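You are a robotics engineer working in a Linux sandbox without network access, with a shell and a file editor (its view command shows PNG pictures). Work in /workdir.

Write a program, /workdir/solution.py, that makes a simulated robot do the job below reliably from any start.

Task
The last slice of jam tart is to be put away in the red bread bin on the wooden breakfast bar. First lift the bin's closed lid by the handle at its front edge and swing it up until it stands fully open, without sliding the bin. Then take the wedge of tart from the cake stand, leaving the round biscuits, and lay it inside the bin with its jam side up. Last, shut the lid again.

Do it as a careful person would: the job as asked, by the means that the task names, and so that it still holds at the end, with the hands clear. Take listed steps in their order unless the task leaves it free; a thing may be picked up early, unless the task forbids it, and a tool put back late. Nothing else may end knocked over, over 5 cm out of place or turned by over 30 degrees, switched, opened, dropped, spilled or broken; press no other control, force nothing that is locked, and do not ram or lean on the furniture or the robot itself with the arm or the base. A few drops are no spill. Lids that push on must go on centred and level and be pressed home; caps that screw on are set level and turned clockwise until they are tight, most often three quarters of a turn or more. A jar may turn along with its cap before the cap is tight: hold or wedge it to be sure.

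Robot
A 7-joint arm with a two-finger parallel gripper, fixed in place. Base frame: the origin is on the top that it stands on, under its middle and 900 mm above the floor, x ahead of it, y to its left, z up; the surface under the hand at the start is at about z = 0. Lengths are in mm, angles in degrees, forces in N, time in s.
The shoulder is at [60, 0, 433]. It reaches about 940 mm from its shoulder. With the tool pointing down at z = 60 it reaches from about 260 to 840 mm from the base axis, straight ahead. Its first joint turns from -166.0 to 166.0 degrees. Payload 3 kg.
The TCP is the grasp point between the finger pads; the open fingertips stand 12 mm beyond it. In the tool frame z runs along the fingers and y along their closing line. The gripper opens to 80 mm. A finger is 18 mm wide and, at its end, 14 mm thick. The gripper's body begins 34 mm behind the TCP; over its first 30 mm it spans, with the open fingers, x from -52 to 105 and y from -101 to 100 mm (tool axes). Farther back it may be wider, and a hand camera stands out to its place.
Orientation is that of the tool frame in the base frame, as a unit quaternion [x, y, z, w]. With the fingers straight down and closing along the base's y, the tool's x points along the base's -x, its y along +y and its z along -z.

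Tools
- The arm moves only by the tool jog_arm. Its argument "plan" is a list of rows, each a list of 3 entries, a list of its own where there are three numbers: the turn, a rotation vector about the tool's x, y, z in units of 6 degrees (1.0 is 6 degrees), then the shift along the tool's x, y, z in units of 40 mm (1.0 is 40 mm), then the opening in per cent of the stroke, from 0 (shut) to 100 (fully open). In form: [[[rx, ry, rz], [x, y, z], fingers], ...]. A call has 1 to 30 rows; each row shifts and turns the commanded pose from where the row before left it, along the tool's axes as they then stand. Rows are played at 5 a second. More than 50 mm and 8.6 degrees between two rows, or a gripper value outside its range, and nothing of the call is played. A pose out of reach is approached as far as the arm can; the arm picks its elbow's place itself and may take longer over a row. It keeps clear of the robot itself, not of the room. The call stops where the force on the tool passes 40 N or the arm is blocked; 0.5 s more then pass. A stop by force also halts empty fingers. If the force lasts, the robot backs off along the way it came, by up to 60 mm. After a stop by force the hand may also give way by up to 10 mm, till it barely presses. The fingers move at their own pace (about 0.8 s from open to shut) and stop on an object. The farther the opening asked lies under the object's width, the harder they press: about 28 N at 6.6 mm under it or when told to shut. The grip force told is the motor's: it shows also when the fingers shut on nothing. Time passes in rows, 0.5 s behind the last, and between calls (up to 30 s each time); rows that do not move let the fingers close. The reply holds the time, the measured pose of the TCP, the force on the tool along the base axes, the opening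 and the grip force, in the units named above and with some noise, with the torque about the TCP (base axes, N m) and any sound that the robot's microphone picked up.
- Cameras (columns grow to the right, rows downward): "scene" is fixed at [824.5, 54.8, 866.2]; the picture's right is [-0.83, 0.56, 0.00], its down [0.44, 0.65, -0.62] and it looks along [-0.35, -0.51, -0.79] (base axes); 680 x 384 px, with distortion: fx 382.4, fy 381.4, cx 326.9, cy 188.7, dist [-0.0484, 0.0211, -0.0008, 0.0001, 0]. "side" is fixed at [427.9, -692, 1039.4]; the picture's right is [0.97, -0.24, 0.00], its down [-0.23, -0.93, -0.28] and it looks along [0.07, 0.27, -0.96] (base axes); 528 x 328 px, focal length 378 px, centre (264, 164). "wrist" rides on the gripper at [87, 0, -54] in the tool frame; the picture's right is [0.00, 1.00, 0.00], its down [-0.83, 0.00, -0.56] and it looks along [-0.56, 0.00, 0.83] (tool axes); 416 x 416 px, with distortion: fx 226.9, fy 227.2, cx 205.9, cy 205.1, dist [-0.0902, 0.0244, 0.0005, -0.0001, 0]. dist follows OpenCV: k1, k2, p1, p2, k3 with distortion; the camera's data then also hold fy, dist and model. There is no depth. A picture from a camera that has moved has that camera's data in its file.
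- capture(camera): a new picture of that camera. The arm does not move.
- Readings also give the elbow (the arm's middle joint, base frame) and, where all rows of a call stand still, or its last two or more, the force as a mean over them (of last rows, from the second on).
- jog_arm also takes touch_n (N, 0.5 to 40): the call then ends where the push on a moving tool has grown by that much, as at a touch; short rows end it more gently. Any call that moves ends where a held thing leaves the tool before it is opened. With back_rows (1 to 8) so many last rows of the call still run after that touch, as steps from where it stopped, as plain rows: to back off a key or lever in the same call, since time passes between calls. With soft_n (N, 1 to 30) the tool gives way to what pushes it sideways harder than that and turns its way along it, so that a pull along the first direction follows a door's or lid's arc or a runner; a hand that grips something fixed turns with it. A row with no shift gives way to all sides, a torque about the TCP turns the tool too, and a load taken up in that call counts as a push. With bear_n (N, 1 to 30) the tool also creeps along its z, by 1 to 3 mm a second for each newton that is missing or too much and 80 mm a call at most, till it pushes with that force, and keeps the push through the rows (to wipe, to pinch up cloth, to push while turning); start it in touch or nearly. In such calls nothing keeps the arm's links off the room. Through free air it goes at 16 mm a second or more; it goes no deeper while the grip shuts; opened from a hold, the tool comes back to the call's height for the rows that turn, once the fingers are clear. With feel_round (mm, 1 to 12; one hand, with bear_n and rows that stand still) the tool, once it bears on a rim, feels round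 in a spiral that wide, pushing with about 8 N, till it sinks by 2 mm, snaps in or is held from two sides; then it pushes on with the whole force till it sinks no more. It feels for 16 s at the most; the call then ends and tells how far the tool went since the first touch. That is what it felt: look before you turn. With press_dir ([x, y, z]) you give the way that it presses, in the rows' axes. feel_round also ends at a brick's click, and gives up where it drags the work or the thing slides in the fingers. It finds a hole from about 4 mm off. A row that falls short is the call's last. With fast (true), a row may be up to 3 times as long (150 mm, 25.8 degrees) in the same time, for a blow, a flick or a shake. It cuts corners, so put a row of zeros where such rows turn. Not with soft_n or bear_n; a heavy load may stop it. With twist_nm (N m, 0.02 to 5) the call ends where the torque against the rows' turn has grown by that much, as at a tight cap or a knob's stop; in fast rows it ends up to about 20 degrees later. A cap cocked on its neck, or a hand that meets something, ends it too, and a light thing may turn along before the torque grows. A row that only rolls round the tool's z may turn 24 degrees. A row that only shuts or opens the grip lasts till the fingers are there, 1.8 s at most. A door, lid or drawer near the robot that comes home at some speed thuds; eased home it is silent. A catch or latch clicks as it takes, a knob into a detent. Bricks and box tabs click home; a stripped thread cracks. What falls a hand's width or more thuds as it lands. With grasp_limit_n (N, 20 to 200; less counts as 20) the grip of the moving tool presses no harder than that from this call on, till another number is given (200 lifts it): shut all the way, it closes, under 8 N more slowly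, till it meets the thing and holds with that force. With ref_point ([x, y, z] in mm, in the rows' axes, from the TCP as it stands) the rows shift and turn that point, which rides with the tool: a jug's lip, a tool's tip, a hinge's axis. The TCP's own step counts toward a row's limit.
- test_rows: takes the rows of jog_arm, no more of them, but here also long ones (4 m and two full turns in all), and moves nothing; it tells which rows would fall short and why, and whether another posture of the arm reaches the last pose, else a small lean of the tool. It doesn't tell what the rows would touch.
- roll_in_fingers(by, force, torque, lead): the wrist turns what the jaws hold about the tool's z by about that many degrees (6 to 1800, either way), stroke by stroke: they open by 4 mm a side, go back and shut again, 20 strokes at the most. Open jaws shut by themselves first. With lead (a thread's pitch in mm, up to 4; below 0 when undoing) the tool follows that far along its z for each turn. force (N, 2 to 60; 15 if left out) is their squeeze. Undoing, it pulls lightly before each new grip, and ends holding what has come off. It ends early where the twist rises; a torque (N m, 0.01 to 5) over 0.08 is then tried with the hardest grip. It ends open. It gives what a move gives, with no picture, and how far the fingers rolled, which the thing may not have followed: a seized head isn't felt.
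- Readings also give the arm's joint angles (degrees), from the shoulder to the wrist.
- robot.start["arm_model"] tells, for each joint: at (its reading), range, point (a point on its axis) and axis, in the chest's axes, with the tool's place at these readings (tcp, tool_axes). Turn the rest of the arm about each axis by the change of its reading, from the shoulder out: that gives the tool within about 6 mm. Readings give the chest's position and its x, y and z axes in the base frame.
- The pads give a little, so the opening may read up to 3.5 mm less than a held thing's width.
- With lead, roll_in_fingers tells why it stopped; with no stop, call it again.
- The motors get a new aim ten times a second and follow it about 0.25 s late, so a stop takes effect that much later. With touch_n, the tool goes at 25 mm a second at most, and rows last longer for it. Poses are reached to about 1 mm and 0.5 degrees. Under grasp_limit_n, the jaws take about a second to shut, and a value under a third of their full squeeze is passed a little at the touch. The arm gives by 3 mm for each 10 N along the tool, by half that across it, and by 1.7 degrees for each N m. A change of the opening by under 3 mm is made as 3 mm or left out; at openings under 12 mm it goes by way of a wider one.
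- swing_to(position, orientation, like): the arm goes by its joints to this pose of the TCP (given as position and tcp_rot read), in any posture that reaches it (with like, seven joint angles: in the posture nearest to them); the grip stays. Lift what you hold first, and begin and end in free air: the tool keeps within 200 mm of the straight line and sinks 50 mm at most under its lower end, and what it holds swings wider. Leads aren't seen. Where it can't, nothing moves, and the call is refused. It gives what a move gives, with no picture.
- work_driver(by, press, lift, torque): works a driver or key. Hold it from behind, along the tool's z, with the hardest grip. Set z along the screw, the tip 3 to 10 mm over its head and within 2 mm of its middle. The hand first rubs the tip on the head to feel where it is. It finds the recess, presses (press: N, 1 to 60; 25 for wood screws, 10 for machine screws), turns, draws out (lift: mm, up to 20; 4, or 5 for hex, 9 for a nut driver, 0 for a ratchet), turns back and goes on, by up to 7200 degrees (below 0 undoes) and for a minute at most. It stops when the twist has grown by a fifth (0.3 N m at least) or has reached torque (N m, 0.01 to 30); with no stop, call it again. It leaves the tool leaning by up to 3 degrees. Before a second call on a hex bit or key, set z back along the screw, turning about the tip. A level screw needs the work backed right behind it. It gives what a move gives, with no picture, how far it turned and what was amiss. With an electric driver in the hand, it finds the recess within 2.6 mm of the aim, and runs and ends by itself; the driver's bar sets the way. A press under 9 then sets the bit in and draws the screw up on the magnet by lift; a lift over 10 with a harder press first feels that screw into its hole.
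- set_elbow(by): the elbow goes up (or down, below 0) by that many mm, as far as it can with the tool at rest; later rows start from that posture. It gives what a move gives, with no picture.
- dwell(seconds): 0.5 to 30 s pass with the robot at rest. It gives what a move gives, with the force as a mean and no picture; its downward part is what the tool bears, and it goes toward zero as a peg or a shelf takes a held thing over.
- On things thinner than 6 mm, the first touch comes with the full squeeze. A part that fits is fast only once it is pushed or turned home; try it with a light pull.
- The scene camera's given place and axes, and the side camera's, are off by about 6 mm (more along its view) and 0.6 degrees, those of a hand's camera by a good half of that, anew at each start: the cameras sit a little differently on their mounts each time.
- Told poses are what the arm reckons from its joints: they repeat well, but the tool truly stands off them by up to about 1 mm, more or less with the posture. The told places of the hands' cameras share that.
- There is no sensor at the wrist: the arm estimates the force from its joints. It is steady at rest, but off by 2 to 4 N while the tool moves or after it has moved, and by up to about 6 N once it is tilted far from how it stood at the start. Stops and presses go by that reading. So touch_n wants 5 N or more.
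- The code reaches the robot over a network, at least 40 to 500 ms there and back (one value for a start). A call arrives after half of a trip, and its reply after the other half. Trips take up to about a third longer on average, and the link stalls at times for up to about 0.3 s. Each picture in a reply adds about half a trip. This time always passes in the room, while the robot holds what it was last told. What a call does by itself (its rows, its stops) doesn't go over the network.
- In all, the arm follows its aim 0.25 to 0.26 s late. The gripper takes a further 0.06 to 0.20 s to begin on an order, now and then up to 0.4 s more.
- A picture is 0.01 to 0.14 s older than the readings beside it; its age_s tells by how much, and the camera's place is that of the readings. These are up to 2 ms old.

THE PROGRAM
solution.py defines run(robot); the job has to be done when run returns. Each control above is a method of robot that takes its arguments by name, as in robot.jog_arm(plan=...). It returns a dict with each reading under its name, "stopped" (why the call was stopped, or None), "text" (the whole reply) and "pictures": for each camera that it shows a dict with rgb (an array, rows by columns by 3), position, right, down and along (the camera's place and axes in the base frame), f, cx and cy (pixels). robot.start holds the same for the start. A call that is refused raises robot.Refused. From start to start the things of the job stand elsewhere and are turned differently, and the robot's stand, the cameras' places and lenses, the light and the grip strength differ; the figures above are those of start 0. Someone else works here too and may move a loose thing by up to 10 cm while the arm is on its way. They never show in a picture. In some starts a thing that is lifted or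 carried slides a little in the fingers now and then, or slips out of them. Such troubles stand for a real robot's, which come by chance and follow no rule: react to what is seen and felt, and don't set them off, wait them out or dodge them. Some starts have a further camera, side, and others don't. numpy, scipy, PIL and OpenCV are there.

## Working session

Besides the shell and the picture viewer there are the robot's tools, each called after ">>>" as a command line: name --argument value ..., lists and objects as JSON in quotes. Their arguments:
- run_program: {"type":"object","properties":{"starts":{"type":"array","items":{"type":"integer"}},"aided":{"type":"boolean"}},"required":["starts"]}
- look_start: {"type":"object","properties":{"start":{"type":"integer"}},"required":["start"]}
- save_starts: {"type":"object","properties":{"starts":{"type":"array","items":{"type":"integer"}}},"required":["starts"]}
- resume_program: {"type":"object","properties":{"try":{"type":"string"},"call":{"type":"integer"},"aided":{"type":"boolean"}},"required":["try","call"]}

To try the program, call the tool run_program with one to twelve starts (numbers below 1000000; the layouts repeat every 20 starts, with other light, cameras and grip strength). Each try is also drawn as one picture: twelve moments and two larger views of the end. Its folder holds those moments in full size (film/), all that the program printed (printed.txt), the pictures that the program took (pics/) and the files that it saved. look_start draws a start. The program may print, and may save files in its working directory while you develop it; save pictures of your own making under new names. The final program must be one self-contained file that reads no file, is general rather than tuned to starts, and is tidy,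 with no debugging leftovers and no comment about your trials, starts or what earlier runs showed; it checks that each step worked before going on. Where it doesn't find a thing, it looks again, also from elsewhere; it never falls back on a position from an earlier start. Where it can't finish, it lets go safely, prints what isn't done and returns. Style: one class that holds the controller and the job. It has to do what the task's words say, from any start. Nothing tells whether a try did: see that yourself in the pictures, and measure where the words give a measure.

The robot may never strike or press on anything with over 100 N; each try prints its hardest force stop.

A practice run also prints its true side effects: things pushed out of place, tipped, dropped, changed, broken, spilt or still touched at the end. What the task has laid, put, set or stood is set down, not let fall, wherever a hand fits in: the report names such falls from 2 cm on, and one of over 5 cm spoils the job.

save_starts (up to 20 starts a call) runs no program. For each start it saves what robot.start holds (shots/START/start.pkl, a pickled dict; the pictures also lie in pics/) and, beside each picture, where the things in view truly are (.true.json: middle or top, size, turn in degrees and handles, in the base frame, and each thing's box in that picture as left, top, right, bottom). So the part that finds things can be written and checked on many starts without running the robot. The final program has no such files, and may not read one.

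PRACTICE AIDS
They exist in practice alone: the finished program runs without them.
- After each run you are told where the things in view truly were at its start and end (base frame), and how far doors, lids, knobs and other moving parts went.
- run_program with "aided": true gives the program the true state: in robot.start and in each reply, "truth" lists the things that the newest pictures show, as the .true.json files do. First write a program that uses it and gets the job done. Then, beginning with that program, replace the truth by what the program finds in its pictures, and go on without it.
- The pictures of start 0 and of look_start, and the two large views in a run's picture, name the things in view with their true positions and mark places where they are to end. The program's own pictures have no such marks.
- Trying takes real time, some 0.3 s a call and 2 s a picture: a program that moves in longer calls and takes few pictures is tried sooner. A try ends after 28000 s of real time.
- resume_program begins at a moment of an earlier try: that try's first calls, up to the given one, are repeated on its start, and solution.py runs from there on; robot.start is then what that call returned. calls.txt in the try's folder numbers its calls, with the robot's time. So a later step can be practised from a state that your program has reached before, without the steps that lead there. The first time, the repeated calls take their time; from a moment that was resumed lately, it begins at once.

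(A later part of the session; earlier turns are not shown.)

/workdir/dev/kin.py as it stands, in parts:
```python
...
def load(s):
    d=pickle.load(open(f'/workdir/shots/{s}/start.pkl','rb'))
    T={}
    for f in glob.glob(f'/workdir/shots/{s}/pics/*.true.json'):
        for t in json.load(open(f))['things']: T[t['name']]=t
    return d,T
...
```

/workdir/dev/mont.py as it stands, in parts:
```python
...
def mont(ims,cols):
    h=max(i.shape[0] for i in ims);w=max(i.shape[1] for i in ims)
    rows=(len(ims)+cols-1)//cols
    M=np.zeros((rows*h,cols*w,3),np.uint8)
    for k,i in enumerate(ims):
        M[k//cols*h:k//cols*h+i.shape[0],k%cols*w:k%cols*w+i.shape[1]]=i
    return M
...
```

```bash
cd /workdir; ls; ls src dev runs; wc -l src/*; cat src/a_head.py
```

```text
dev
pics
runs
shots
solution.py
src
start0
dev:
a.png
cam.py
crop.py
exp12.py
exp_bal.py
gaphead.py
head.py
kin.py
m_scene0.png
m_scene1.png
m_side0.png
m_side1.png
m_wrist.png
mont.py
ortho.py
plantest.py
plantest2.py
show.py
summ.py

runs:
002_start0
003_start0
004_start0
005_start0
006_start0
007_start0
008_start0
009_start0
010_start0
011_start0
012_start11
012_start111
012_start31
012_start51
012_start71
012_start91
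013_start71
014_start11
014_start3
015_start11
016_start12
016_start16
016_start18
016_start2
016_start6
016_start8
017_start11
017_start111
017_start51
017_start71

src:
a_head.py
b_ctl.py
c_plan.py
e_job.py
z_dev.py
  236 src/a_head.py
   96 src/b_ctl.py
  160 src/c_plan.py
   82 src/e_job.py
   47 src/z_dev.py
  621 total
"""Put the slice of jam tart away in the bread bin: open the lid, lay the tart in, shut the lid.

Lengths are in mm, forces in N; angles are in degrees except for joint vectors (radians).
"""
import itertools

import cv2
import numpy as np
from scipy.spatial.transform import Rotation

UP = np.array([0.0, 0.0, 1.0])

# The bin. Its own frame: origin under the middle of the hinge at z = 0, x out through the front,
# y along the hinge, z up. The lid's angle is 0 when shut.
BAR_Z = 20.0
HINGE_Z = 30.0
BIN_RADIUS = 175.5
BIN_BACK = -87.0
BIN_HALF = 190.0
BIN_INNER_HALF = 178.0
HANDLE_RADIUS = 205.5
HANDLE_ANGLE = 12.0
HANDLE_HALF = 55.0
LID_OPEN = 78.0

# The cake stand and the tart. The tart's own frame: origin in the middle of its length on its
# underside, x from the tip to the crust, z up.
STAND_RADIUS = 150.0
STAND_Z = 100.0
TART_OUTLINE = np.array([[-54.0, 0, 0], [50, 28.5, 0], [54, 0, 0], [50, -28.5, 0]])
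GRIP_AT = 15.0              # the line that the pads pinch: over the slice's centre of mass
PAD_HALF = 9.0
TIP_LENGTH = 12.0
HANDLE_OPENING = 24.0
TART_OPENING = 54.0

# The arm as balls: (joints that carry it, joint point that it hangs from, offset at zero angles, radius).
ARM_BALLS = [(3, 3, (0, 55, 0), 60), (4, 3, (0, -55, 0), 60), (4, 3, (-82, 0, 70), 60),
             (5, 4, (0, 0, -240), 58), (5, 4, (0, 40, -170), 52), (5, 4, (0, 80, -90), 40),
             (5, 4, (0, 80, 0), 52), (5, 4, (0, 20, 0), 52), (6, 4, (-44, 0, 0), 50),
             (6, 4, (-88, 0, -30), 47), (6, 4, (-88, 0, 0), 48), (6, 4, (-88, 0, 30), 47),
             (6, 4, (-88, 0, 55), 46), (6, 4, (-88, 0, 80), 46)]
# The hand as balls in the tool frame: x, y, z, radius.
HAND_BALLS = np.array(
    [(x, y, -42, 8) for x in (-13, 13) for y in np.linspace(-93, 93, 9)]
    + [(x, y, z, 8) for x in (-24, 24) for y in (-94, -47, 0, 47, 94) for z in (-66, -92)]
    + [(x, y, -135, 12) for x in (-26, 26) for y in (-88, 88)]
    + [(-40, 0, -57, 17), (-40, 0, -80, 17), (94, 0, -63, 22), (60, 0, -88, 10)], float)
CAMERA_IN_TOOL = np.array([87.0, 0, -54])
CLUTTER_Z = 310.0           # things on the counter stay under this height
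LAMP_Z = 870.0              # lamps hang over this one
# The robot's own stand: the plate as a box, the camera pole as a place and a radius.
ROBOT_PLATE = np.array([[-205.0, -135, 0], [155, 220, 100]])
ROBOT_POLE = (np.array([-168.0, 165]), 30.0)


# ---------------------------------------------------------------- poses

def turn(axis, degrees):
    return Rotation.from_rotvec(np.radians(degrees) * np.asarray(axis, float)).as_matrix()


def pose(position, axes=np.eye(3)):
    matrix = np.eye(4)
    matrix[:3, :3], matrix[:3, 3] = axes, position
    return matrix


def flat_pose(x, y, z, yaw):
    return pose((x, y, z), turn(UP, yaw))


def yaw_of(frame):
    return np.degrees(np.arctan2(frame[1, 0], frame[0, 0]))


def wrap(degrees):
    return (degrees + 180.0) % 360.0 - 180.0


def apply(frame, points):
    return np.asarray(points, float) @ frame[:3, :3].T + frame[:3, 3]


def local(frame, points):
    return (np.asarray(points, float) - frame[:3, 3]) @ frame[:3, :3]


def shifted(frame, by):
    return pose(frame[:3, 3] + by, frame[:3, :3])


def backed(frame, by):
    return shifted(frame, -by * frame[:3, 2])


def between(a, b, count):
    """`count` poses in even steps from a (left out) to b."""
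    spin = Rotation.from_matrix(a[:3, :3].T @ b[:3, :3]).as_rotvec()
    shares = np.arange(1, count + 1)[:, None] / count
    steps = np.tile(np.eye(4), (count, 1, 1))
    steps[:, :3, :3] = a[:3, :3] @ Rotation.from_rotvec(shares * spin).as_matrix()
    steps[:, :3, 3] = a[:3, 3] + shares * (b[:3, 3] - a[:3, 3])
    return list(steps)


def apart(a, b):
    """Distance and angle between two poses."""
    cosine = (np.trace(a[:3, :3].T @ b[:3, :3]) - 1) / 2
    return np.linalg.norm(a[:3, 3] - b[:3, 3]), np.degrees(np.arccos(np.clip(cosine, -1, 1)))


def handle_point(lid, along=0.0):
    angle = np.radians(HANDLE_ANGLE + lid)
    return np.array([HANDLE_RADIUS * np.cos(angle), along, HINGE_Z + HANDLE_RADIUS * np.sin(angle)])


def handle_grip(hold, lid):
    """The tool's pose on the handle, in the bin's frame. A hold is: the side that the camera is on,
    the tool's slope with the lid shut and open, its slant along the bar and its place on the bar."""
    side, slope_shut, slope_open, slant, along = hold
    slope = slope_shut + (slope_open - slope_shut) * lid / LID_OPEN
    level = np.array([[0, 0, -1], [side, 0, 0], [0, -side, 0]], float)
    axes = turn((0, -1, 0), slope) @ level @ turn((0, 1, 0), slant)
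    return backed(pose(handle_point(lid, along), axes), 2.0)


def tart_grip(flip, lean):
    """The tool's pose on the tart, in the tart's frame. The camera is at the tip's end unless `flip`
    is -1; a positive lean points the fingers toward the crust."""
    axes = turn((0, -1, 0), lean) @ np.diag([-flip, flip, -1.0])
    cos, sin = np.cos(np.radians(lean)), np.sin(np.radians(lean))
    height = 1.5 + TIP_LENGTH * cos + PAD_HALF * abs(sin)
    return pose((GRIP_AT - PAD_HALF / cos - (height - 7.0) * sin / cos, 0, height), axes)


# ---------------------------------------------------------------- the arm's kinematics, for many postures at once

def arm_chain(model, chest):
    """The joints' points and axes and the tool's pose at zero angles, and the joints' ranges."""
    axes = np.array(model["axis"], float)
    given = dict(points=np.array(model["point"]) + chest, axes=axes / np.linalg.norm(axes, axis=1)[:, None],
                 tool=pose(np.array(model["tcp"]) + chest, np.array(model["tool_axes"]).T))
    tool, points, axes, _ = forward(given, -np.radians([model["at"]]))
    return dict(points=points[0], axes=axes[0], tool=tool[0], limits=np.radians(model["range"]).T)


def forward(chain, q):
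    """Tool poses, joint points, joint axes and link motions for the postures q."""
    link = np.tile(np.eye(4), (len(q), 1, 1))
    links, points, axes = [link], [], []
    for point, axis, angle in zip(chain["points"], chain["axes"], q.T):
        points.append(link[:, :3, :3] @ point + link[:, :3, 3])
        axes.append(link[:, :3, :3] @ axis)
        twist = np.zeros((4, 4))
        twist[:3, :3] = np.cross(np.eye(3), axis)
        twist[:3, 3] = np.cross(point, axis)
        angle = angle[:, None, None]
        link = link @ (np.eye(4) + np.sin(angle) * twist + (1 - np.cos(angle)) * (twist @ twist))
        links.append(link)
    return link @ chain["tool"], np.stack(points, 1), np.stack(axes, 1), links


def inverse(chain, q, goals, rounds):
    """Damped least-norm steps from q to the goals. Returns the postures and how far they miss."""
    lever = 300.0
    for left in range(rounds, -1, -1):
        tool, points, axes, _ = forward(chain, q)
        spin = Rotation.from_matrix(goals[:, :3, :3] @ tool[:, :3, :3].transpose(0, 2, 1)).as_rotvec()
        error = np.hstack([(goals[:, :3, 3] - tool[:, :3, 3]) / lever, spin])
        if not left:
            return q, lever * np.linalg.norm(error, axis=1)
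        columns = np.concatenate([np.cross(axes, tool[:, None, :3, 3] - points) / lever, axes], axis=2)
        normal = columns.transpose(0, 2, 1) @ columns + 0.002 * np.eye(6)
        step = (columns @ np.linalg.solve(normal, error[:, :, None]))[:, :, 0]
        step /= np.maximum(1.0, np.abs(step).max(axis=1, keepdims=True) / 0.5)
        q = np.clip(q + step, *chain["limits"])


def arm_balls(chain, links):
    centres = [links[carried][:, :3, :3] @ (chain["points"][joint] + offset) + links[carried][:, :3, 3]
               for carried, joint, offset, _ in ARM_BALLS]
    return np.stack(centres, 1), np.array([ball[3] for ball in ARM_BALLS], float)


def carried(frames, points):
    """Points that ride with each of the frames."""
    return np.einsum("...ij,mj->...mi", frames[..., :3, :3], points) + frames[..., None, :3, 3]


# ---------------------------------------------------------------- distances to the things around

def outside(*excess):
    """Signed distance to a solid, from the amounts by which a point lies beyond each of its bounds."""
    excess = np.stack(np.broadcast_arrays(*excess))
    return np.linalg.norm(np.maximum(excess, 0), axis=0) + np.minimum(excess.max(axis=0), 0)


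def rod_distance(points, a, b):
    along = b - a
    share = np.clip(((points - a) * along).sum(-1) / (along * along).sum(-1), 0, 1)
    return np.linalg.norm(points - a - share[..., None] * along, axis=-1)


def bin_distance(points, hollow):
    """Distance to the bin, in its frame: as a solid, or as walls with the lid and handle up."""
    x, y, height = points[..., 0], np.abs(points[..., 1]), points[..., 2] - HINGE_Z
    rim = np.hypot(np.maximum(x, 0), np.maximum(height, 0)) - BIN_RADIUS
    solid = outside(rim, BIN_BACK - x, y - BIN_HALF)
    if not hollow:
        return solid
    roof = outside(x - 38, y - BIN_HALF, BIN_BACK - x, 160 - height, height - BIN_RADIUS)
    handle = outside(np.abs(x) - 5, y - HANDLE_HALF - 5, 160 - height, height - HANDLE_RADIUS - 5)
    walls = np.maximum(solid, np.minimum(BIN_INNER_HALF - y, x - BIN_BACK - 10))
    return np.minimum(walls, np.minimum(roof, handle))


def stand_distance(points, stand, top):
    return outside(np.linalg.norm(points[..., :2] - stand[:2], axis=-1) - STAND_RADIUS, points[..., 2] - top)


def robot_distance(points, chain):
    """Distance to the robot's plate, pole and column."""
    low, high = ROBOT_PLATE
    shoulder = chain["points"][0]
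    plate = outside(*np.moveaxis(np.maximum(low - points, points - high), -1, 0))
    pole = np.linalg.norm(points[..., :2] - ROBOT_POLE[0], axis=-1) - ROBOT_POLE[1]
    girth = np.interp(points[..., 2], (100, 240, 340, 400), (100, 70, 75, 125))
    column = rod_distance(points, shoulder * (1, 1, 0), shoulder - 60 * UP) - girth
    return np.minimum(plate, np.minimum(pole, column))


def shortfall(room, wanted):
    """A cost that is 0 with the wanted room and grows steeply as the room runs out."""
    lack = np.clip(1 - room / wanted, 0, None)
    return 10 * lack ** 2 + 1000 * (room < 0.1 * wanted)
```

```bash
cd /workdir; cat src/b_ctl.py src/c_plan.py
```

```text
class TartJob:
    """The robot's controller and the job."""

    def __init__(self, robot):
        self.robot = robot
        self.chain = arm_chain(robot.start["arm_model"], np.array(robot.start["chest position"]))
        self.opening = 80.0
        self.bin = None
        self.stand = None
        self.ground = BAR_Z
        self.lid = 0.0
        self.note(robot.start)

    # ------------------------------------------------------------ moving

    def note(self, reply):
        """Takes in the readings of a reply."""
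        self.tool = pose(reply["position"], Rotation.from_quat(reply["tcp_rot"]).as_matrix())
        self.aim = self.tool
        self.q = np.radians(reply["joint angles"])
        self.gap, self.squeeze = reply["finger_gap"], reply["finger_force"]
        self.force = np.array(reply.get("mean force", reply["ft_force"]), float)
        self.stopped = reply.get("stopped")

    def row(self, a, b):
        move = np.linalg.inv(a) @ b
        spin = Rotation.from_matrix(move[:3, :3]).as_rotvec(degrees=True)
        return [(spin / 6).tolist(), (move[:3, 3] / 40).tolist(), float(np.clip(self.opening / 0.8, 0, 100))]

    def glide(self, goals, step=30.0, spin=6.0, held=False, **how):
        """Moves the tool through the poses by rows of at most `step` and `spin`. False if it was stopped.
        While the hand is `held` by something, the rows go on from the last aim, not from the reading."""
        poses = [self.aim if held else self.tool]
        for goal in goals:
            distance, angle = apart(poses[-1], goal)
            poses += between(poses[-1], goal, int(np.ceil(max(distance / step, angle / spin, 1e-6))))
        for first in range(1, len(poses), 30):
            part = [self.aim if held else self.tool] + poses[first:first + 30]
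            self.note(self.robot.jog_arm(plan=[self.row(a, b) for a, b in zip(part, part[1:])], **how))
            if self.stopped:
                return False
            self.aim = part[-1]
        distance, angle = apart(self.tool, poses[-1])
        return distance < 12 and angle < 4

    def fingers(self, opening):
        """Opens or shuts the fingers with the arm at rest."""
        aim, self.opening = self.aim, opening
        self.note(self.robot.jog_arm(plan=[self.row(aim, aim)]))
        if not self.stopped:
            self.aim = aim

    def wait(self, seconds):
        aim = self.aim
        self.note(self.robot.dwell(seconds=seconds))
        self.aim = aim

    def swing(self, goal):
        """Goes by the joints to a posture. False if there is no clear way or the arm didn't get there."""
        marks = self.transit(goal, hollow=self.lid > LID_OPEN - 5)
        if marks is None:
            return False
        for a, b in zip(marks, marks[1:]):
            for q in np.linspace(a, b, 1 + int(np.ceil(np.abs(b - a).max() / np.radians(50))))[1:]:
                tool = forward(self.chain, q[None])[0][0]
                try:
                    self.note(self.robot.swing_to(position=tool[:3, 3].tolist(), like=np.degrees(q).tolist(),
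                                                  orientation=Rotation.from_matrix(tool[:3, :3]).as_quat().tolist()))
                except self.robot.Refused:
                    return False
                if self.stopped:
                    return False
        return True

    def in_reach(self, goals):
        """Asks the robot whether it can take the tool through these poses from where it is."""
        poses = [self.tool] + list(goals)
        reply = self.robot.test_rows(plan=[self.row(a, b) for a, b in zip(poses, poses[1:])])
        return "every row is in reach" in reply["text"]

    def take_up(self, options, hollow=False):
        """Goes to the start of the best option that the arm can follow to its end, and returns its choice."""
        tried = []
        for choice, postures in self.rank(options, hollow):
            if any(np.abs(postures[0] - q).max() < 0.3 for q in tried):
                continue
            tried.append(postures[0])
            path = forward(self.chain, postures)[0]
            if self.swing(postures[0]) and (len(path) == 1 or self.in_reach(path[1:])):
                return choice
            if len(tried) == 6:
                break
        return None

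    # ------------------------------------------------------------ planning

    def room(self, points, hollow):
        """Distance from each point to the nearest thing. Unknown things are under CLUTTER_Z or over LAMP_Z."""
        rooms = [robot_distance(points, self.chain), LAMP_Z - points[..., 2]]
        if self.bin is None:
            rooms.append(points[..., 2] - CLUTTER_Z)
        else:
            at_bin = local(self.bin, points)
            rooms += [bin_distance(at_bin, hollow),
                      points[..., 2] - np.interp(at_bin[..., 0], (340, 560), (self.ground, CLUTTER_Z))]
        if self.stand is not None:
            rooms.append(stand_distance(points, self.stand, STAND_Z + 22))
        return np.min(rooms, axis=0)

    def hand_room(self, tools, hollow):
        return (self.room(carried(tools, HAND_BALLS[:, :3]), hollow) - HAND_BALLS[:, 3]).min(-1)

    def posture_cost(self, q, hollow):
        """Cost of each posture for the arm's nearness to things, to itself and to its joints' stops."""
        tool, points, _, links = forward(self.chain, q)
        centres, radii = arm_balls(self.chain, links)
        room = (self.room(centres, hollow) - radii).min(-1)
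        to_upper_arm = rod_distance(carried(tool, HAND_BALLS[:, :3]), points[:, :1], points[:, 2:3]).min(-1) - 80
        low, high = np.degrees(self.chain["limits"])
        low[3], high[5] = 28.0, 140.0       # short of the stretched elbow and of the folded wrist
        play = np.minimum(np.degrees(q) - low, high - np.degrees(q)).min(-1)
        return shortfall(np.minimum(room, to_upper_arm), 35.0) + shortfall(play, 20.0)

    def seeds(self, goals):
        """Postures to start the search for each goal from: the present one and five swings of the elbow."""
        wrist = goals[:, :3, 3] - 207 * goals[:, :3, 2] - self.chain["points"][0]
        bearing = np.arctan2(wrist[:, 1], wrist[:, 0])
        seeds = [np.tile(self.q, (len(goals), 1))]
        for swing in (0, -35, 35, -75, 75):
            q = np.tile(np.radians([swing, 20, -swing, 110, 0, 50, 0]), (len(goals), 1))
            q[:, 0] += bearing
            roll = forward(self.chain, q)[0][:, :3, :3].transpose(0, 2, 1) @ goals[:, :3, :3]
            roll = np.arctan2(roll[:, 1, 0] - roll[:, 0, 1], roll[:, 0, 0] + roll[:, 1, 1])
            middle = self.chain["limits"][:, 6].mean()
            q[:, 6] = middle + np.radians(wrap(np.degrees(roll - middle)))
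            seeds.append(np.clip(q, *self.chain["limits"]))
        return np.stack(seeds, 1)

    def rank(self, options, hollow=False, from_here=False):
        """Sorts options, each (choice, cost, tool path), by how well the arm can follow their paths.
        Returns the feasible ones as (choice, postures along the path), best first."""
        if not options:
            return []
        paths = np.array([option[2] for option in options])
        cost = np.array([option[1] for option in options]) + shortfall(self.hand_room(paths, hollow).min(-1), 14.0)
        which = np.argsort(cost)[:400]
        seeds = self.seeds(paths[which, 0])[:, :1 if from_here else None]
        which = np.repeat(which, seeds.shape[1])
        q, miss = inverse(self.chain, seeds.reshape(-1, 7), paths[which, 0], 20)
        cost = cost[which] + 0.25 * np.abs(q - self.q).sum(-1) + 1000 * (miss > 1)
        postures, worst = q[:, None], self.posture_cost(q, hollow)
        for step in range(1, paths.shape[1]):
            alive = cost + worst < 1000
            which, cost, worst, postures = which[alive], cost[alive], worst[alive], postures[alive]
            if not len(which):
                return []
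            q, miss = inverse(self.chain, postures[:, -1], paths[which, step], 4)
            leap = np.clip(np.abs(q - postures[:, -1]).max(-1) - 0.45, 0, None)
            worst = np.maximum(worst, self.posture_cost(q, hollow) + 20 * leap + 1000 * (miss > 1.5))
            postures = np.concatenate([postures, q[:, None]], axis=1)
        cost += worst
        self.best_cost = cost.min()
        return [(options[which[i]][0], postures[i]) for i in np.argsort(cost) if cost[i] < 1000]

    def lid_options(self, start, end):
        """Ways to hold the handle while the lid goes from one angle to another."""
        options = []
        for hold in itertools.product((1, -1), (44, 49, 54), (48, 56, 68, 82), (0, -12, 12, -24, 24, -36, 36),
                                      (0, -25, 25)):
            _, slope_shut, slope_open, slant, along = hold
            arc = [self.bin @ handle_grip(hold, lid) for lid in np.linspace(start, end, 7)]
            path = [backed(arc[0], 130), backed(arc[0], 60)] + arc + [backed(arc[-1], 45), backed(arc[-1], 90)]
            cost = (slant / 20) ** 2 + abs(along) / 50 + abs(slope_open - slope_shut) / 60
            options.append((hold, cost, path))
        return options

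    def carry_path(self, tart, grip, route):
        """The tool's way with the tart from where it lies to the bin's floor. A route is: how far the
        tart is turned, how deep in the bin it is laid, and how far out and how high it passes the bin's side."""
        spin, depth, out, height = route
        start = local(self.bin, tart[:3, 3])
        lifted = start + 20 * UP
        mouth = np.array([min(out, depth + 50), 0, 56])
        if abs(start[1]) > BIN_INNER_HALF:
            side = np.sign(start[1]) * (BIN_HALF + 25)
            corners = [(out, side, height), (0.75 * out + 30, 0.25 * side, 1.35 * height - 90)]
        else:
            corners = np.linspace((*start[:2], max(lifted[2], 56)), mouth, 3)[:2]
        marks = np.array([start, lifted, *corners, mouth, (depth, 0, HINGE_Z + 14), (depth, 0, HINGE_Z)])
        counts = (1, 5, 4, 3, 2, 1)
        points = np.vstack([marks[:1]] + [np.linspace(a, b, n + 1)[1:] for a, b, n in zip(marks, marks[1:], counts)])
        shares = np.clip((np.arange(len(points)) - 1) / 10, 0, 1)
        return [flat_pose(*point, yaw_of(tart) + share * spin) @ grip
                for point, share in zip(apply(self.bin, points), shares)]

    def carry_options(self, tart, grips):
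        """Ways to take the tart with one of the grips, each (cost, grip), and to lay it in the bin."""
        options = []
        for heading, depth, (out, height) in itertools.product(
                (0, 30, -30, 60, -60, 120, -120, 150, -150, 180), (45, 65, 85, 105),
                ((245, 120), (195, 160), (145, 195))):
            route = (wrap(yaw_of(self.bin) + heading - yaw_of(tart)), depth, out, height)
            way = np.array(self.carry_path(tart, np.eye(4), route))
            body = carried(way[2:], TART_OUTLINE)
            at_bin = local(self.bin, body)
            room = min(bin_distance(at_bin, True).min(), BIN_RADIUS - 10 - at_bin[-1, :, 0].max())
            if self.stand is not None:
                room = min(room, stand_distance(body, self.stand, STAND_Z + 8).min())
            cost = shortfall(room, 12.0) + abs(route[0]) / 150 + depth / 25 + height / 50
            for grip_cost, grip in grips if cost < 1000 else ():
                path = list(way @ grip)
                path = [shifted(path[0], 90 * UP)] + path + self.way_out(path)
                options.append(((grip, route), cost + grip_cost, path))
        return options

    @staticmethod
    def way_out(path):
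        """The open hand's way back from the end of a carry, over the tart."""
        return [shifted(path[-1], 20 * UP), shifted(path[-4], 10 * UP), shifted(path[-7], 15 * UP)]

    def view_options(self, target, distance, facing=None):
        """Poses from which the hand's camera sees the target above the fingers, best along `facing`."""
        options = []
        for yaw, tilt, reach in itertools.product(range(0, 360, 30), (-20, 0, 15, 30), (1.0, 0.85, 1.2)):
            axes = turn(UP, yaw) @ turn((0, -1, 0), tilt) @ np.diag([-1.0, 1, -1])
            sight = axes @ (-0.34, 0, 0.94)
            tool = pose(target - reach * distance * sight - axes @ CAMERA_IN_TOOL, axes)
            cost = 5 * abs(reach - 1) + 4 * np.linalg.norm(sight - (-UP if facing is None else facing))
            options.append((tool, cost + shortfall(self.hand_room(tool, False), 80.0), [tool]))
        return options

    def transit(self, goal, hollow):
        """Postures that lead to the goal posture, clear of everything, or None."""
        ends = np.array([self.q, goal])
        vias = [ends]
        for rise in (70, 150, 260):
            tools = forward(self.chain, vias[-1])[0]
            spoke = (tools[:, :3, 3] - self.chain["points"][0]) * (1, 1, 0)
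            tools[:, :3, 3] += 0.25 * spoke * (480 / np.linalg.norm(spoke, axis=1, keepdims=True) - 1) * (rise > 70)
            tools[:, 2, 3] = forward(self.chain, ends)[0][:, 2, 3] + rise
            vias.append(inverse(self.chain, vias[-1], tools, 8)[0])
        best, best_cost = None, 1000.0
        for up, down in itertools.product(range(4), repeat=2):
            marks = [via[0] for via in vias[:up + 1]] + [via[1] for via in vias[down::-1]]
            q = np.vstack([np.linspace(a, b, 3 + int(np.abs(b - a).max() / 0.06)) for a, b in zip(marks, marks[1:])])
            tools = forward(self.chain, q)[0]
            tips = self.room(carried(tools, np.array([[0, -47.0, 3], [0, 47, 3]])), hollow).min(-1) - 12
            room = np.minimum(self.hand_room(tools, hollow), tips)
            off_ends = np.linalg.norm(tools[:, None, :3, 3] - tools[[0, -1], :3, 3], axis=-1).min(-1)
            wanted = np.minimum(max(min(room[0], room[-1]), 1.0) + 0.3 * off_ends, 60.0)
            cost = (shortfall(room, wanted) + self.posture_cost(q, hollow))[1:-1].max() + 0.6 * (up + down)
            if cost < best_cost:
                best, best_cost = marks, cost
        return best
```

```bash
cd /workdir; cat src/e_job.py src/z_dev.py; cat dev/cam.py dev/ortho.py dev/show.py dev/crop.py dev/kin.py
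```

```text
    # ------------------------------------------------------------ the job

    def look_at_bin(self):
        middle = apply(self.bin, (70, 0, 130))
        self.fingers(80)
        self.take_up(self.view_options(middle, 420, -self.bin[:3, :3] @ (0.55, 0, 0.83)))
        self.see_bin()

    def move_lid(self, end):
        start = self.lid
        hold = self.take_up(self.lid_options(start, end))
        self.log('hold', hold)
        self.see_bin()
        self.opening = HANDLE_OPENING
        self.glide([backed(self.bin @ handle_grip(hold, start), 55)])
        self.see_bin()
        ok = self.glide([self.bin @ handle_grip(hold, start)], step=5, touch_n=12)
        self.wait(0.5)
        self.log('at handle', ok)
        self.fingers(0)
        self.wait(0.5)
        self.log('shut')
        way = np.sign(end - start)
        for lids in np.array_split(np.linspace(start, end - 2 * way, 31)[1:], 3):
            ok = self.glide([self.bin @ handle_grip(hold, lid) for lid in lids], held=True)
            self.log('arc', ok)
        ok = self.glide([self.bin @ handle_grip(hold, end + 1.5 * way)], step=0.5, held=True, touch_n=6)
        self.log('end', ok, local(self.bin, self.tool[:3, 3]))
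        self.lid = end
        self.fingers(HANDLE_OPENING)
        self.glide([backed(self.tool, 20)], step=8)
        self.glide([backed(self.tool, 70)])
        self.see_bin()

    def put_tart(self):
        self.fingers(80)
        self.take_up(self.view_options(self.stand, 330), hollow=True)
        tart = self.see_tart()
        grips = [(cost, tart_grip(flip, lean)) for cost, flip, lean in self.grips]
        grip, route = self.take_up(self.carry_options(tart, grips), hollow=True)
        self.log('grip', -np.sign(grip[0, 0]), np.degrees(np.arcsin(grip[0, 2])), route)
        self.opening = TART_OPENING
        for height in (50, 25, 0):
            tart = self.see_tart()
            if not self.glide([shifted(tart @ grip, height * UP)], step=5 if height < 50 else 20, **({"touch_n": 8} if height < 50 else {})):
                self.log('descent stop')
                self.glide([shifted(tart @ grip, height * UP)], step=3, touch_n=8)
        tart = self.see_tart()
        error = local(tart, self.tool[:3, 3]) - grip[:3, 3]
        width = 46.5 + 0.536 * (GRIP_AT - PAD_HALF + error[0] - 11.5)
        self.log('at tart', error, width)
        for squash in (2.7, 3.7):
            self.fingers(width - squash)
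            trace = [(self.gap, self.squeeze)]
            for _ in range(6):
                self.wait(0.5)
                trace.append((self.gap, self.squeeze))
            self.say(round(width - squash, 1), ' '.join(f'{a}/{b}' for a, b in trace))
            if np.mean([b for _, b in trace[-3:]]) > 0.7:
                break
            self.fingers(self.opening + 3.3)
        path = self.carry_path(tart, np.linalg.inv(tart) @ self.tool, route)
        for part, step in ((path[1:2], 4), (path[2:7], 12), (path[7:11], 12), (path[11:-1], 10), (path[-1:], 2)):
            for _ in range(3):
                if self.glide(part, step=step, spin=3):
                    break
                self.log('carry stopped')
                part = part[int(np.argmin([apart(self.tool, goal)[0] for goal in part])):]
            self.see_tart()
            self.log('carry')
        self.fingers(TART_OPENING + 4)
        self.glide(self.way_out(path), step=12)
        self.see_tart()
        self.log('out')

    def run(self):
        self.find_bin()
        self.look_at_bin()
        self.move_lid(LID_OPEN)
        self.put_tart()
        self.move_lid(0.0)


import pickle
np.set_printoptions(precision=1, suppress=True, linewidth=200)
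class Dev(TartJob):
    grips = [(1, 1, 0), (0, 1, 12), (1, -1, 0), (1, -1, 12), (0.5, -1, -12), (1, 1, -12), (3, -1, 32), (3, 1, -32)]
    truth = {}
    shots = []
    def note(self, reply):
        super().note(reply); self.text = reply.get('text', '')
        for t in reply.get('truth', []): self.truth[t['name']] = t
    def log(self, tag, *a):
        t = self.truth.get('jam tart slice'); extra = ''
        if tag in ('carry', 'out') and t: extra = f"tart {local(self.tool, t['centre'])} tilt {t['tilt']}"
        if tag in ('arc', 'end'): extra = f"lid {self.truth['bread bin lid']['now']}"
        self.say(tag, *[np.round(x, 1) if not isinstance(x, (bool, np.bool_)) else x for x in a], 'F', self.force, f'{self.gap}/{self.squeeze}', np.round(np.degrees(self.q)).astype(int) if tag in ('hold', 'grip', 'end', 'out') else '', (self.stopped or '')[:60], extra)
    def say(self, *a):
        with open('log.txt', 'a') as f: print(*a, file=f)
    def snap(self, what):
        r = self.robot.capture(camera='wrist')
        for t in r.get('truth', []): self.truth[t['name']] = t
        self.shots.append(dict(what=what, pic=r['pictures']['wrist'], tool=self.tool, gap=self.gap, truth={k: v for k, v in self.truth.items() if k.startswith(('bread', 'jam', 'cake'))}))
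    def find_bin(self):
        if not self.shots: self.shots.append(dict(what='start', pics=self.robot.start['pictures'], tool=self.tool, gap=self.gap, truth=dict(self.truth)))
        piv = self.truth['bread bin lid']['pivot']; self.bin = flat_pose(piv[0], piv[1], 0, self.truth['bread bin']['yaw'] - 90)
        t = self.truth['jam tart slice']; tart = flat_pose(*t['centre'][:2], 100, t['yaw'])
        if self.stand is None: self.stand = apply(tart, (-5, 35 if abs(wrap(t['yaw'] - self.truth['bread bin']['yaw'])) < 90 else -80, 0))
    def see_bin(self):
        self.snap('bin'); self.find_bin()
    def see_tart(self):
        self.snap('tart'); t = self.truth['jam tart slice']
        return flat_pose(*t['centre'][:2], t['foot_top_z'][0], t['yaw'])
    def swing(self, goal):
        ok = super().swing(goal); d = np.degrees(self.q - goal)
        if not ok or abs(d).max() > 3: self.say('swing', ok, d, self.stopped)
        return ok
    def in_reach(self, goals):
        poses = [self.tool] + list(goals)
        reply = self.robot.test_rows(plan=[self.row(a, b) for a, b in zip(poses, poses[1:])])
        ok = "every row is in reach" in reply["text"]
        if not ok: self.say('test_rows', reply['text'][:300])
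        return ok

def run(robot):
    job = Dev(robot)
    try: job.run()
    finally: pickle.dump(job.shots, open('shots.pkl', 'wb'))
import numpy as np, cv2, json, pickle
def project(pic,P):
    P=np.asarray(P,float); d=P-np.array(pic['position'])
    z=d@np.array(pic['along']); x=d@np.array(pic['right'])/z; y=d@np.array(pic['down'])/z
    if 'dist' in pic:
        k1,k2,p1,p2,k3=pic['dist']; r2=x*x+y*y; g=1+r2*(k1+r2*(k2+r2*k3))
        x,y=x*g+2*p1*x*y+p2*(r2+2*x*x), y*g+p1*(r2+2*y*y)+2*p2*x*y
    return np.stack([pic['f']*x+pic['cx'],pic.get('fy',pic['f'])*y+pic['cy']],-1)
def ray(pic,uv):
    uv=np.asarray(uv,float).reshape(-1,1,2)
    K=np.array([[pic['f'],0,pic['cx']],[0,pic.get('fy',pic['f']),pic['cy']],[0,0,1.]])
    n=cv2.undistortPoints(uv,K,np.array(pic.get('dist',[0]*5),float)).reshape(-1,2)
    return n[:,:1]*np.array(pic['right'])+n[:,1:]*np.array(pic['down'])+np.array(pic['along'])
def onz(pic,uv,z):
    r=ray(pic,uv); c=np.array(pic['position']); return c+r*((z-c[2])/r[:,2])[:,None]
import sys; sys.path.insert(0,'/workdir/dev')
import pickle,cv2,numpy as np
from cam import project
exec(open('/workdir/src/a_head.py').read())
def tartpose(s):
    t=s['truth']['jam tart slice']; return flat_pose(*t['centre'][:2],t['foot_top_z'][0],t['yaw'])
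def ortho(pic,F,z,k=6,xr=(-66,66),yr=(-42,42)):
    X,Y=np.meshgrid(np.arange(xr[0]*k,xr[1]*k)/k,-np.arange(yr[0]*k,yr[1]*k)/k)
    uv=project(pic,apply(F,np.stack([X,Y,X*0+z],-1))).astype(np.float32)
    im=cv2.remap(np.ascontiguousarray(pic['rgb'][...,::-1]),uv[...,0],uv[...,1],cv2.INTER_CUBIC)
    for x in range(-60,61,10):
        for y in range(-40,41,10): cv2.circle(im,((x-xr[0])*k,(-y-yr[0])*k),2 if x and y else 3,(255,255,0) if x and y else (0,255,0),-1)
    return im
if __name__=='__main__':
    out=[]
    for run,i,z in (('016_start2',7,13),('016_start2',8,13),('016_start8',7,13),('016_start6',6,13)):
        s=pickle.load(open(f'/workdir/runs/{run}/shots.pkl','rb'))[i]; F=tartpose(s); print(local(F,s['pic']['position']).round())
        out.append(ortho(s['pic'],F,z))
    cv2.imwrite('/workdir/dev/a.png',np.vstack([np.hstack(out[:2]),np.hstack(out[2:])]))
import sys,cv2,glob
from mont import mont
out=sys.argv[1]; cols=int(sys.argv[2]); sc=float(sys.argv[3]); ims=[]
for f in sys.argv[4:]:
    im=cv2.imread(f); im=cv2.resize(im,None,fx=sc,fy=sc,interpolation=cv2.INTER_CUBIC if sc>1 else cv2.INTER_AREA)
    cv2.putText(im,f.replace('runs/','').replace('pics/','')[-34:-4],(3,14),0,0.45,(0,255,0),1); ims.append(im)
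cv2.imwrite(out,mont(ims,cols))
import sys,cv2
from mont import mont
out=sys.argv[1]; cols=int(sys.argv[2]); sc=float(sys.argv[3]); x0,y0,x1,y1=map(int,sys.argv[4].split(',')); ims=[]
for f in sys.argv[5:]:
    im=cv2.imread(f)[y0:y1,x0:x1]; im=cv2.resize(im,None,fx=sc,fy=sc,interpolation=cv2.INTER_CUBIC)
    cv2.putText(im,f.replace('runs/','').replace('pics/','').replace('_wrist','').replace('_start','s')[-24:-4],(3,14),0,0.45,(0,255,0),1); ims.append(im)
cv2.imwrite(out,mont(ims,cols))
import pickle,json,glob,numpy as np
from scipy.spatial.transform import Rotation as Rot
def load(s):
    d=pickle.load(open(f'/workdir/shots/{s}/start.pkl','rb'))
    T={}
    for f in glob.glob(f'/workdir/shots/{s}/pics/*.true.json'):
        for t in json.load(open(f))['things']: T[t['name']]=t
    return d,T
class Arm:
    def __init__(s,start):
        m=start['arm_model']; c=np.array(start['chest position'])
        s.at=np.radians(m['at']); s.lim=np.radians(m['range'])
        s.pt=np.array(m['point'])+c; s.ax=np.array(m['axis']); s.ax/=np.linalg.norm(s.ax,axis=1)[:,None]
        s.p0=np.array(m['tcp'])+c; s.R0=np.array(m['tool_axes']).T
    def fk(s,q):
        R=np.eye(3);t=np.zeros(3);P=[];A=[]
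        for i in range(7):
            P.append(R@s.pt[i]+t);A.append(R@s.ax[i])
            Ri=Rot.from_rotvec(s.ax[i]*(q[i]-s.at[i])).as_matrix()
            t=t+R@(s.pt[i]-Ri@s.pt[i]);R=R@Ri
        return R@s.p0+t,R@s.R0,np.array(P),np.array(A)
if __name__=='__main__':
    np.set_printoptions(precision=2,suppress=True)
    for s in (0,1,6):
        d,T=load(s);a=Arm(d)
        p,R,P,A=a.fk(np.zeros(7));print(p,R,P,A,sep='\n')
    for s in range(20):
        d,T=load(s);print(s,d['joint angles'],d['chest position'])
```

```bash
cd /workdir; cat dev/mont.py; python3 -c "
import pickle,cv2,numpy as np,sys
sys.path.insert(0,'dev')
from mont import mont
S=pickle.load(open('runs/016_start2/shots.pkl','rb'))
ims=[]
for i,s in enumerate(S[1:],1):
    im=np.ascontiguousarray(s['pic']['rgb'][...,::-1]); cv2.putText(im,f'{i} {s[\"what\"]}',(3,14),0,0.5,(0,255,0),1); ims.append(im)
print(len(ims), S[1]['pic'].keys())
cv2.imwrite('dev/a.png',mont(ims,5))
import json
print(json.dumps(S[1]['truth'],indent=0)[:3000].replace('\n',' '))
"
```

```text
import pickle,numpy as np,cv2,sys
def mont(ims,cols):
    h=max(i.shape[0] for i in ims);w=max(i.shape[1] for i in ims)
    rows=(len(ims)+cols-1)//cols
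    M=np.zeros((rows*h,cols*w,3),np.uint8)
    for k,i in enumerate(ims):
        M[k//cols*h:k//cols*h+i.shape[0],k%cols*w:k%cols*w+i.shape[1]]=i
    return M
if __name__=='__main__':
  for cam in ['scene','wrist','side']:
    ims=[]
    for s in range(20):
        d=pickle.load(open(f'shots/{s}/start.pkl','rb'))
        if cam in d['pictures']:
            im=d['pictures'][cam]['rgb'][:,:,::-1].copy()
            cv2.putText(im,str(s),(5,25),0,0.9,(0,255,0),2)
            ims.append(im)
    if cam=='wrist':
        cv2.imwrite(f'dev/m_{cam}.png',mont(ims,5))
    else:
        cv2.imwrite(f'dev/m_{cam}0.png',mont(ims[:9],3));cv2.imwrite(f'dev/m_{cam}1.png',mont(ims[9:],3))
18 dict_keys(['position', 'right', 'down', 'along', 'f', 'cx', 'cy', 'fy', 'dist', 'model', 'age_s', 'rgb'])
{ "bread bin lid": { "name": "bread bin lid", "centre": [ 88.0, 744.0, 136.0 ], "handles": [ [ 93.0, 653.0, 73.0 ] ], "moves": "turns", "axis": [ -1.0, -0.05, 0.0 ], "pivot": [ 82.0, 854.0, 30.0 ], "now": -0.0, "shut_open": [ 0.0, 78.0 ] }, "jam tart slice": { "name": "jam tart slice", "centre": [ 512.0, 713.0, 109.0 ], "size": [ 108.0, 57.0, 17.0 ], "yaw": 5.0, "tilt": 0, "foot_top_z": [ 100.0, 117.0 ] }, "bread bin": { "name": "bread bin", "centre": [ 85.0, 810.0, 113.0 ], "size": [ 380.0, 262.0, 185.0 ], "yaw": 3.0, "tilt": 0, "foot_top_z": [ 20.0, 205.0 ] } }
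```

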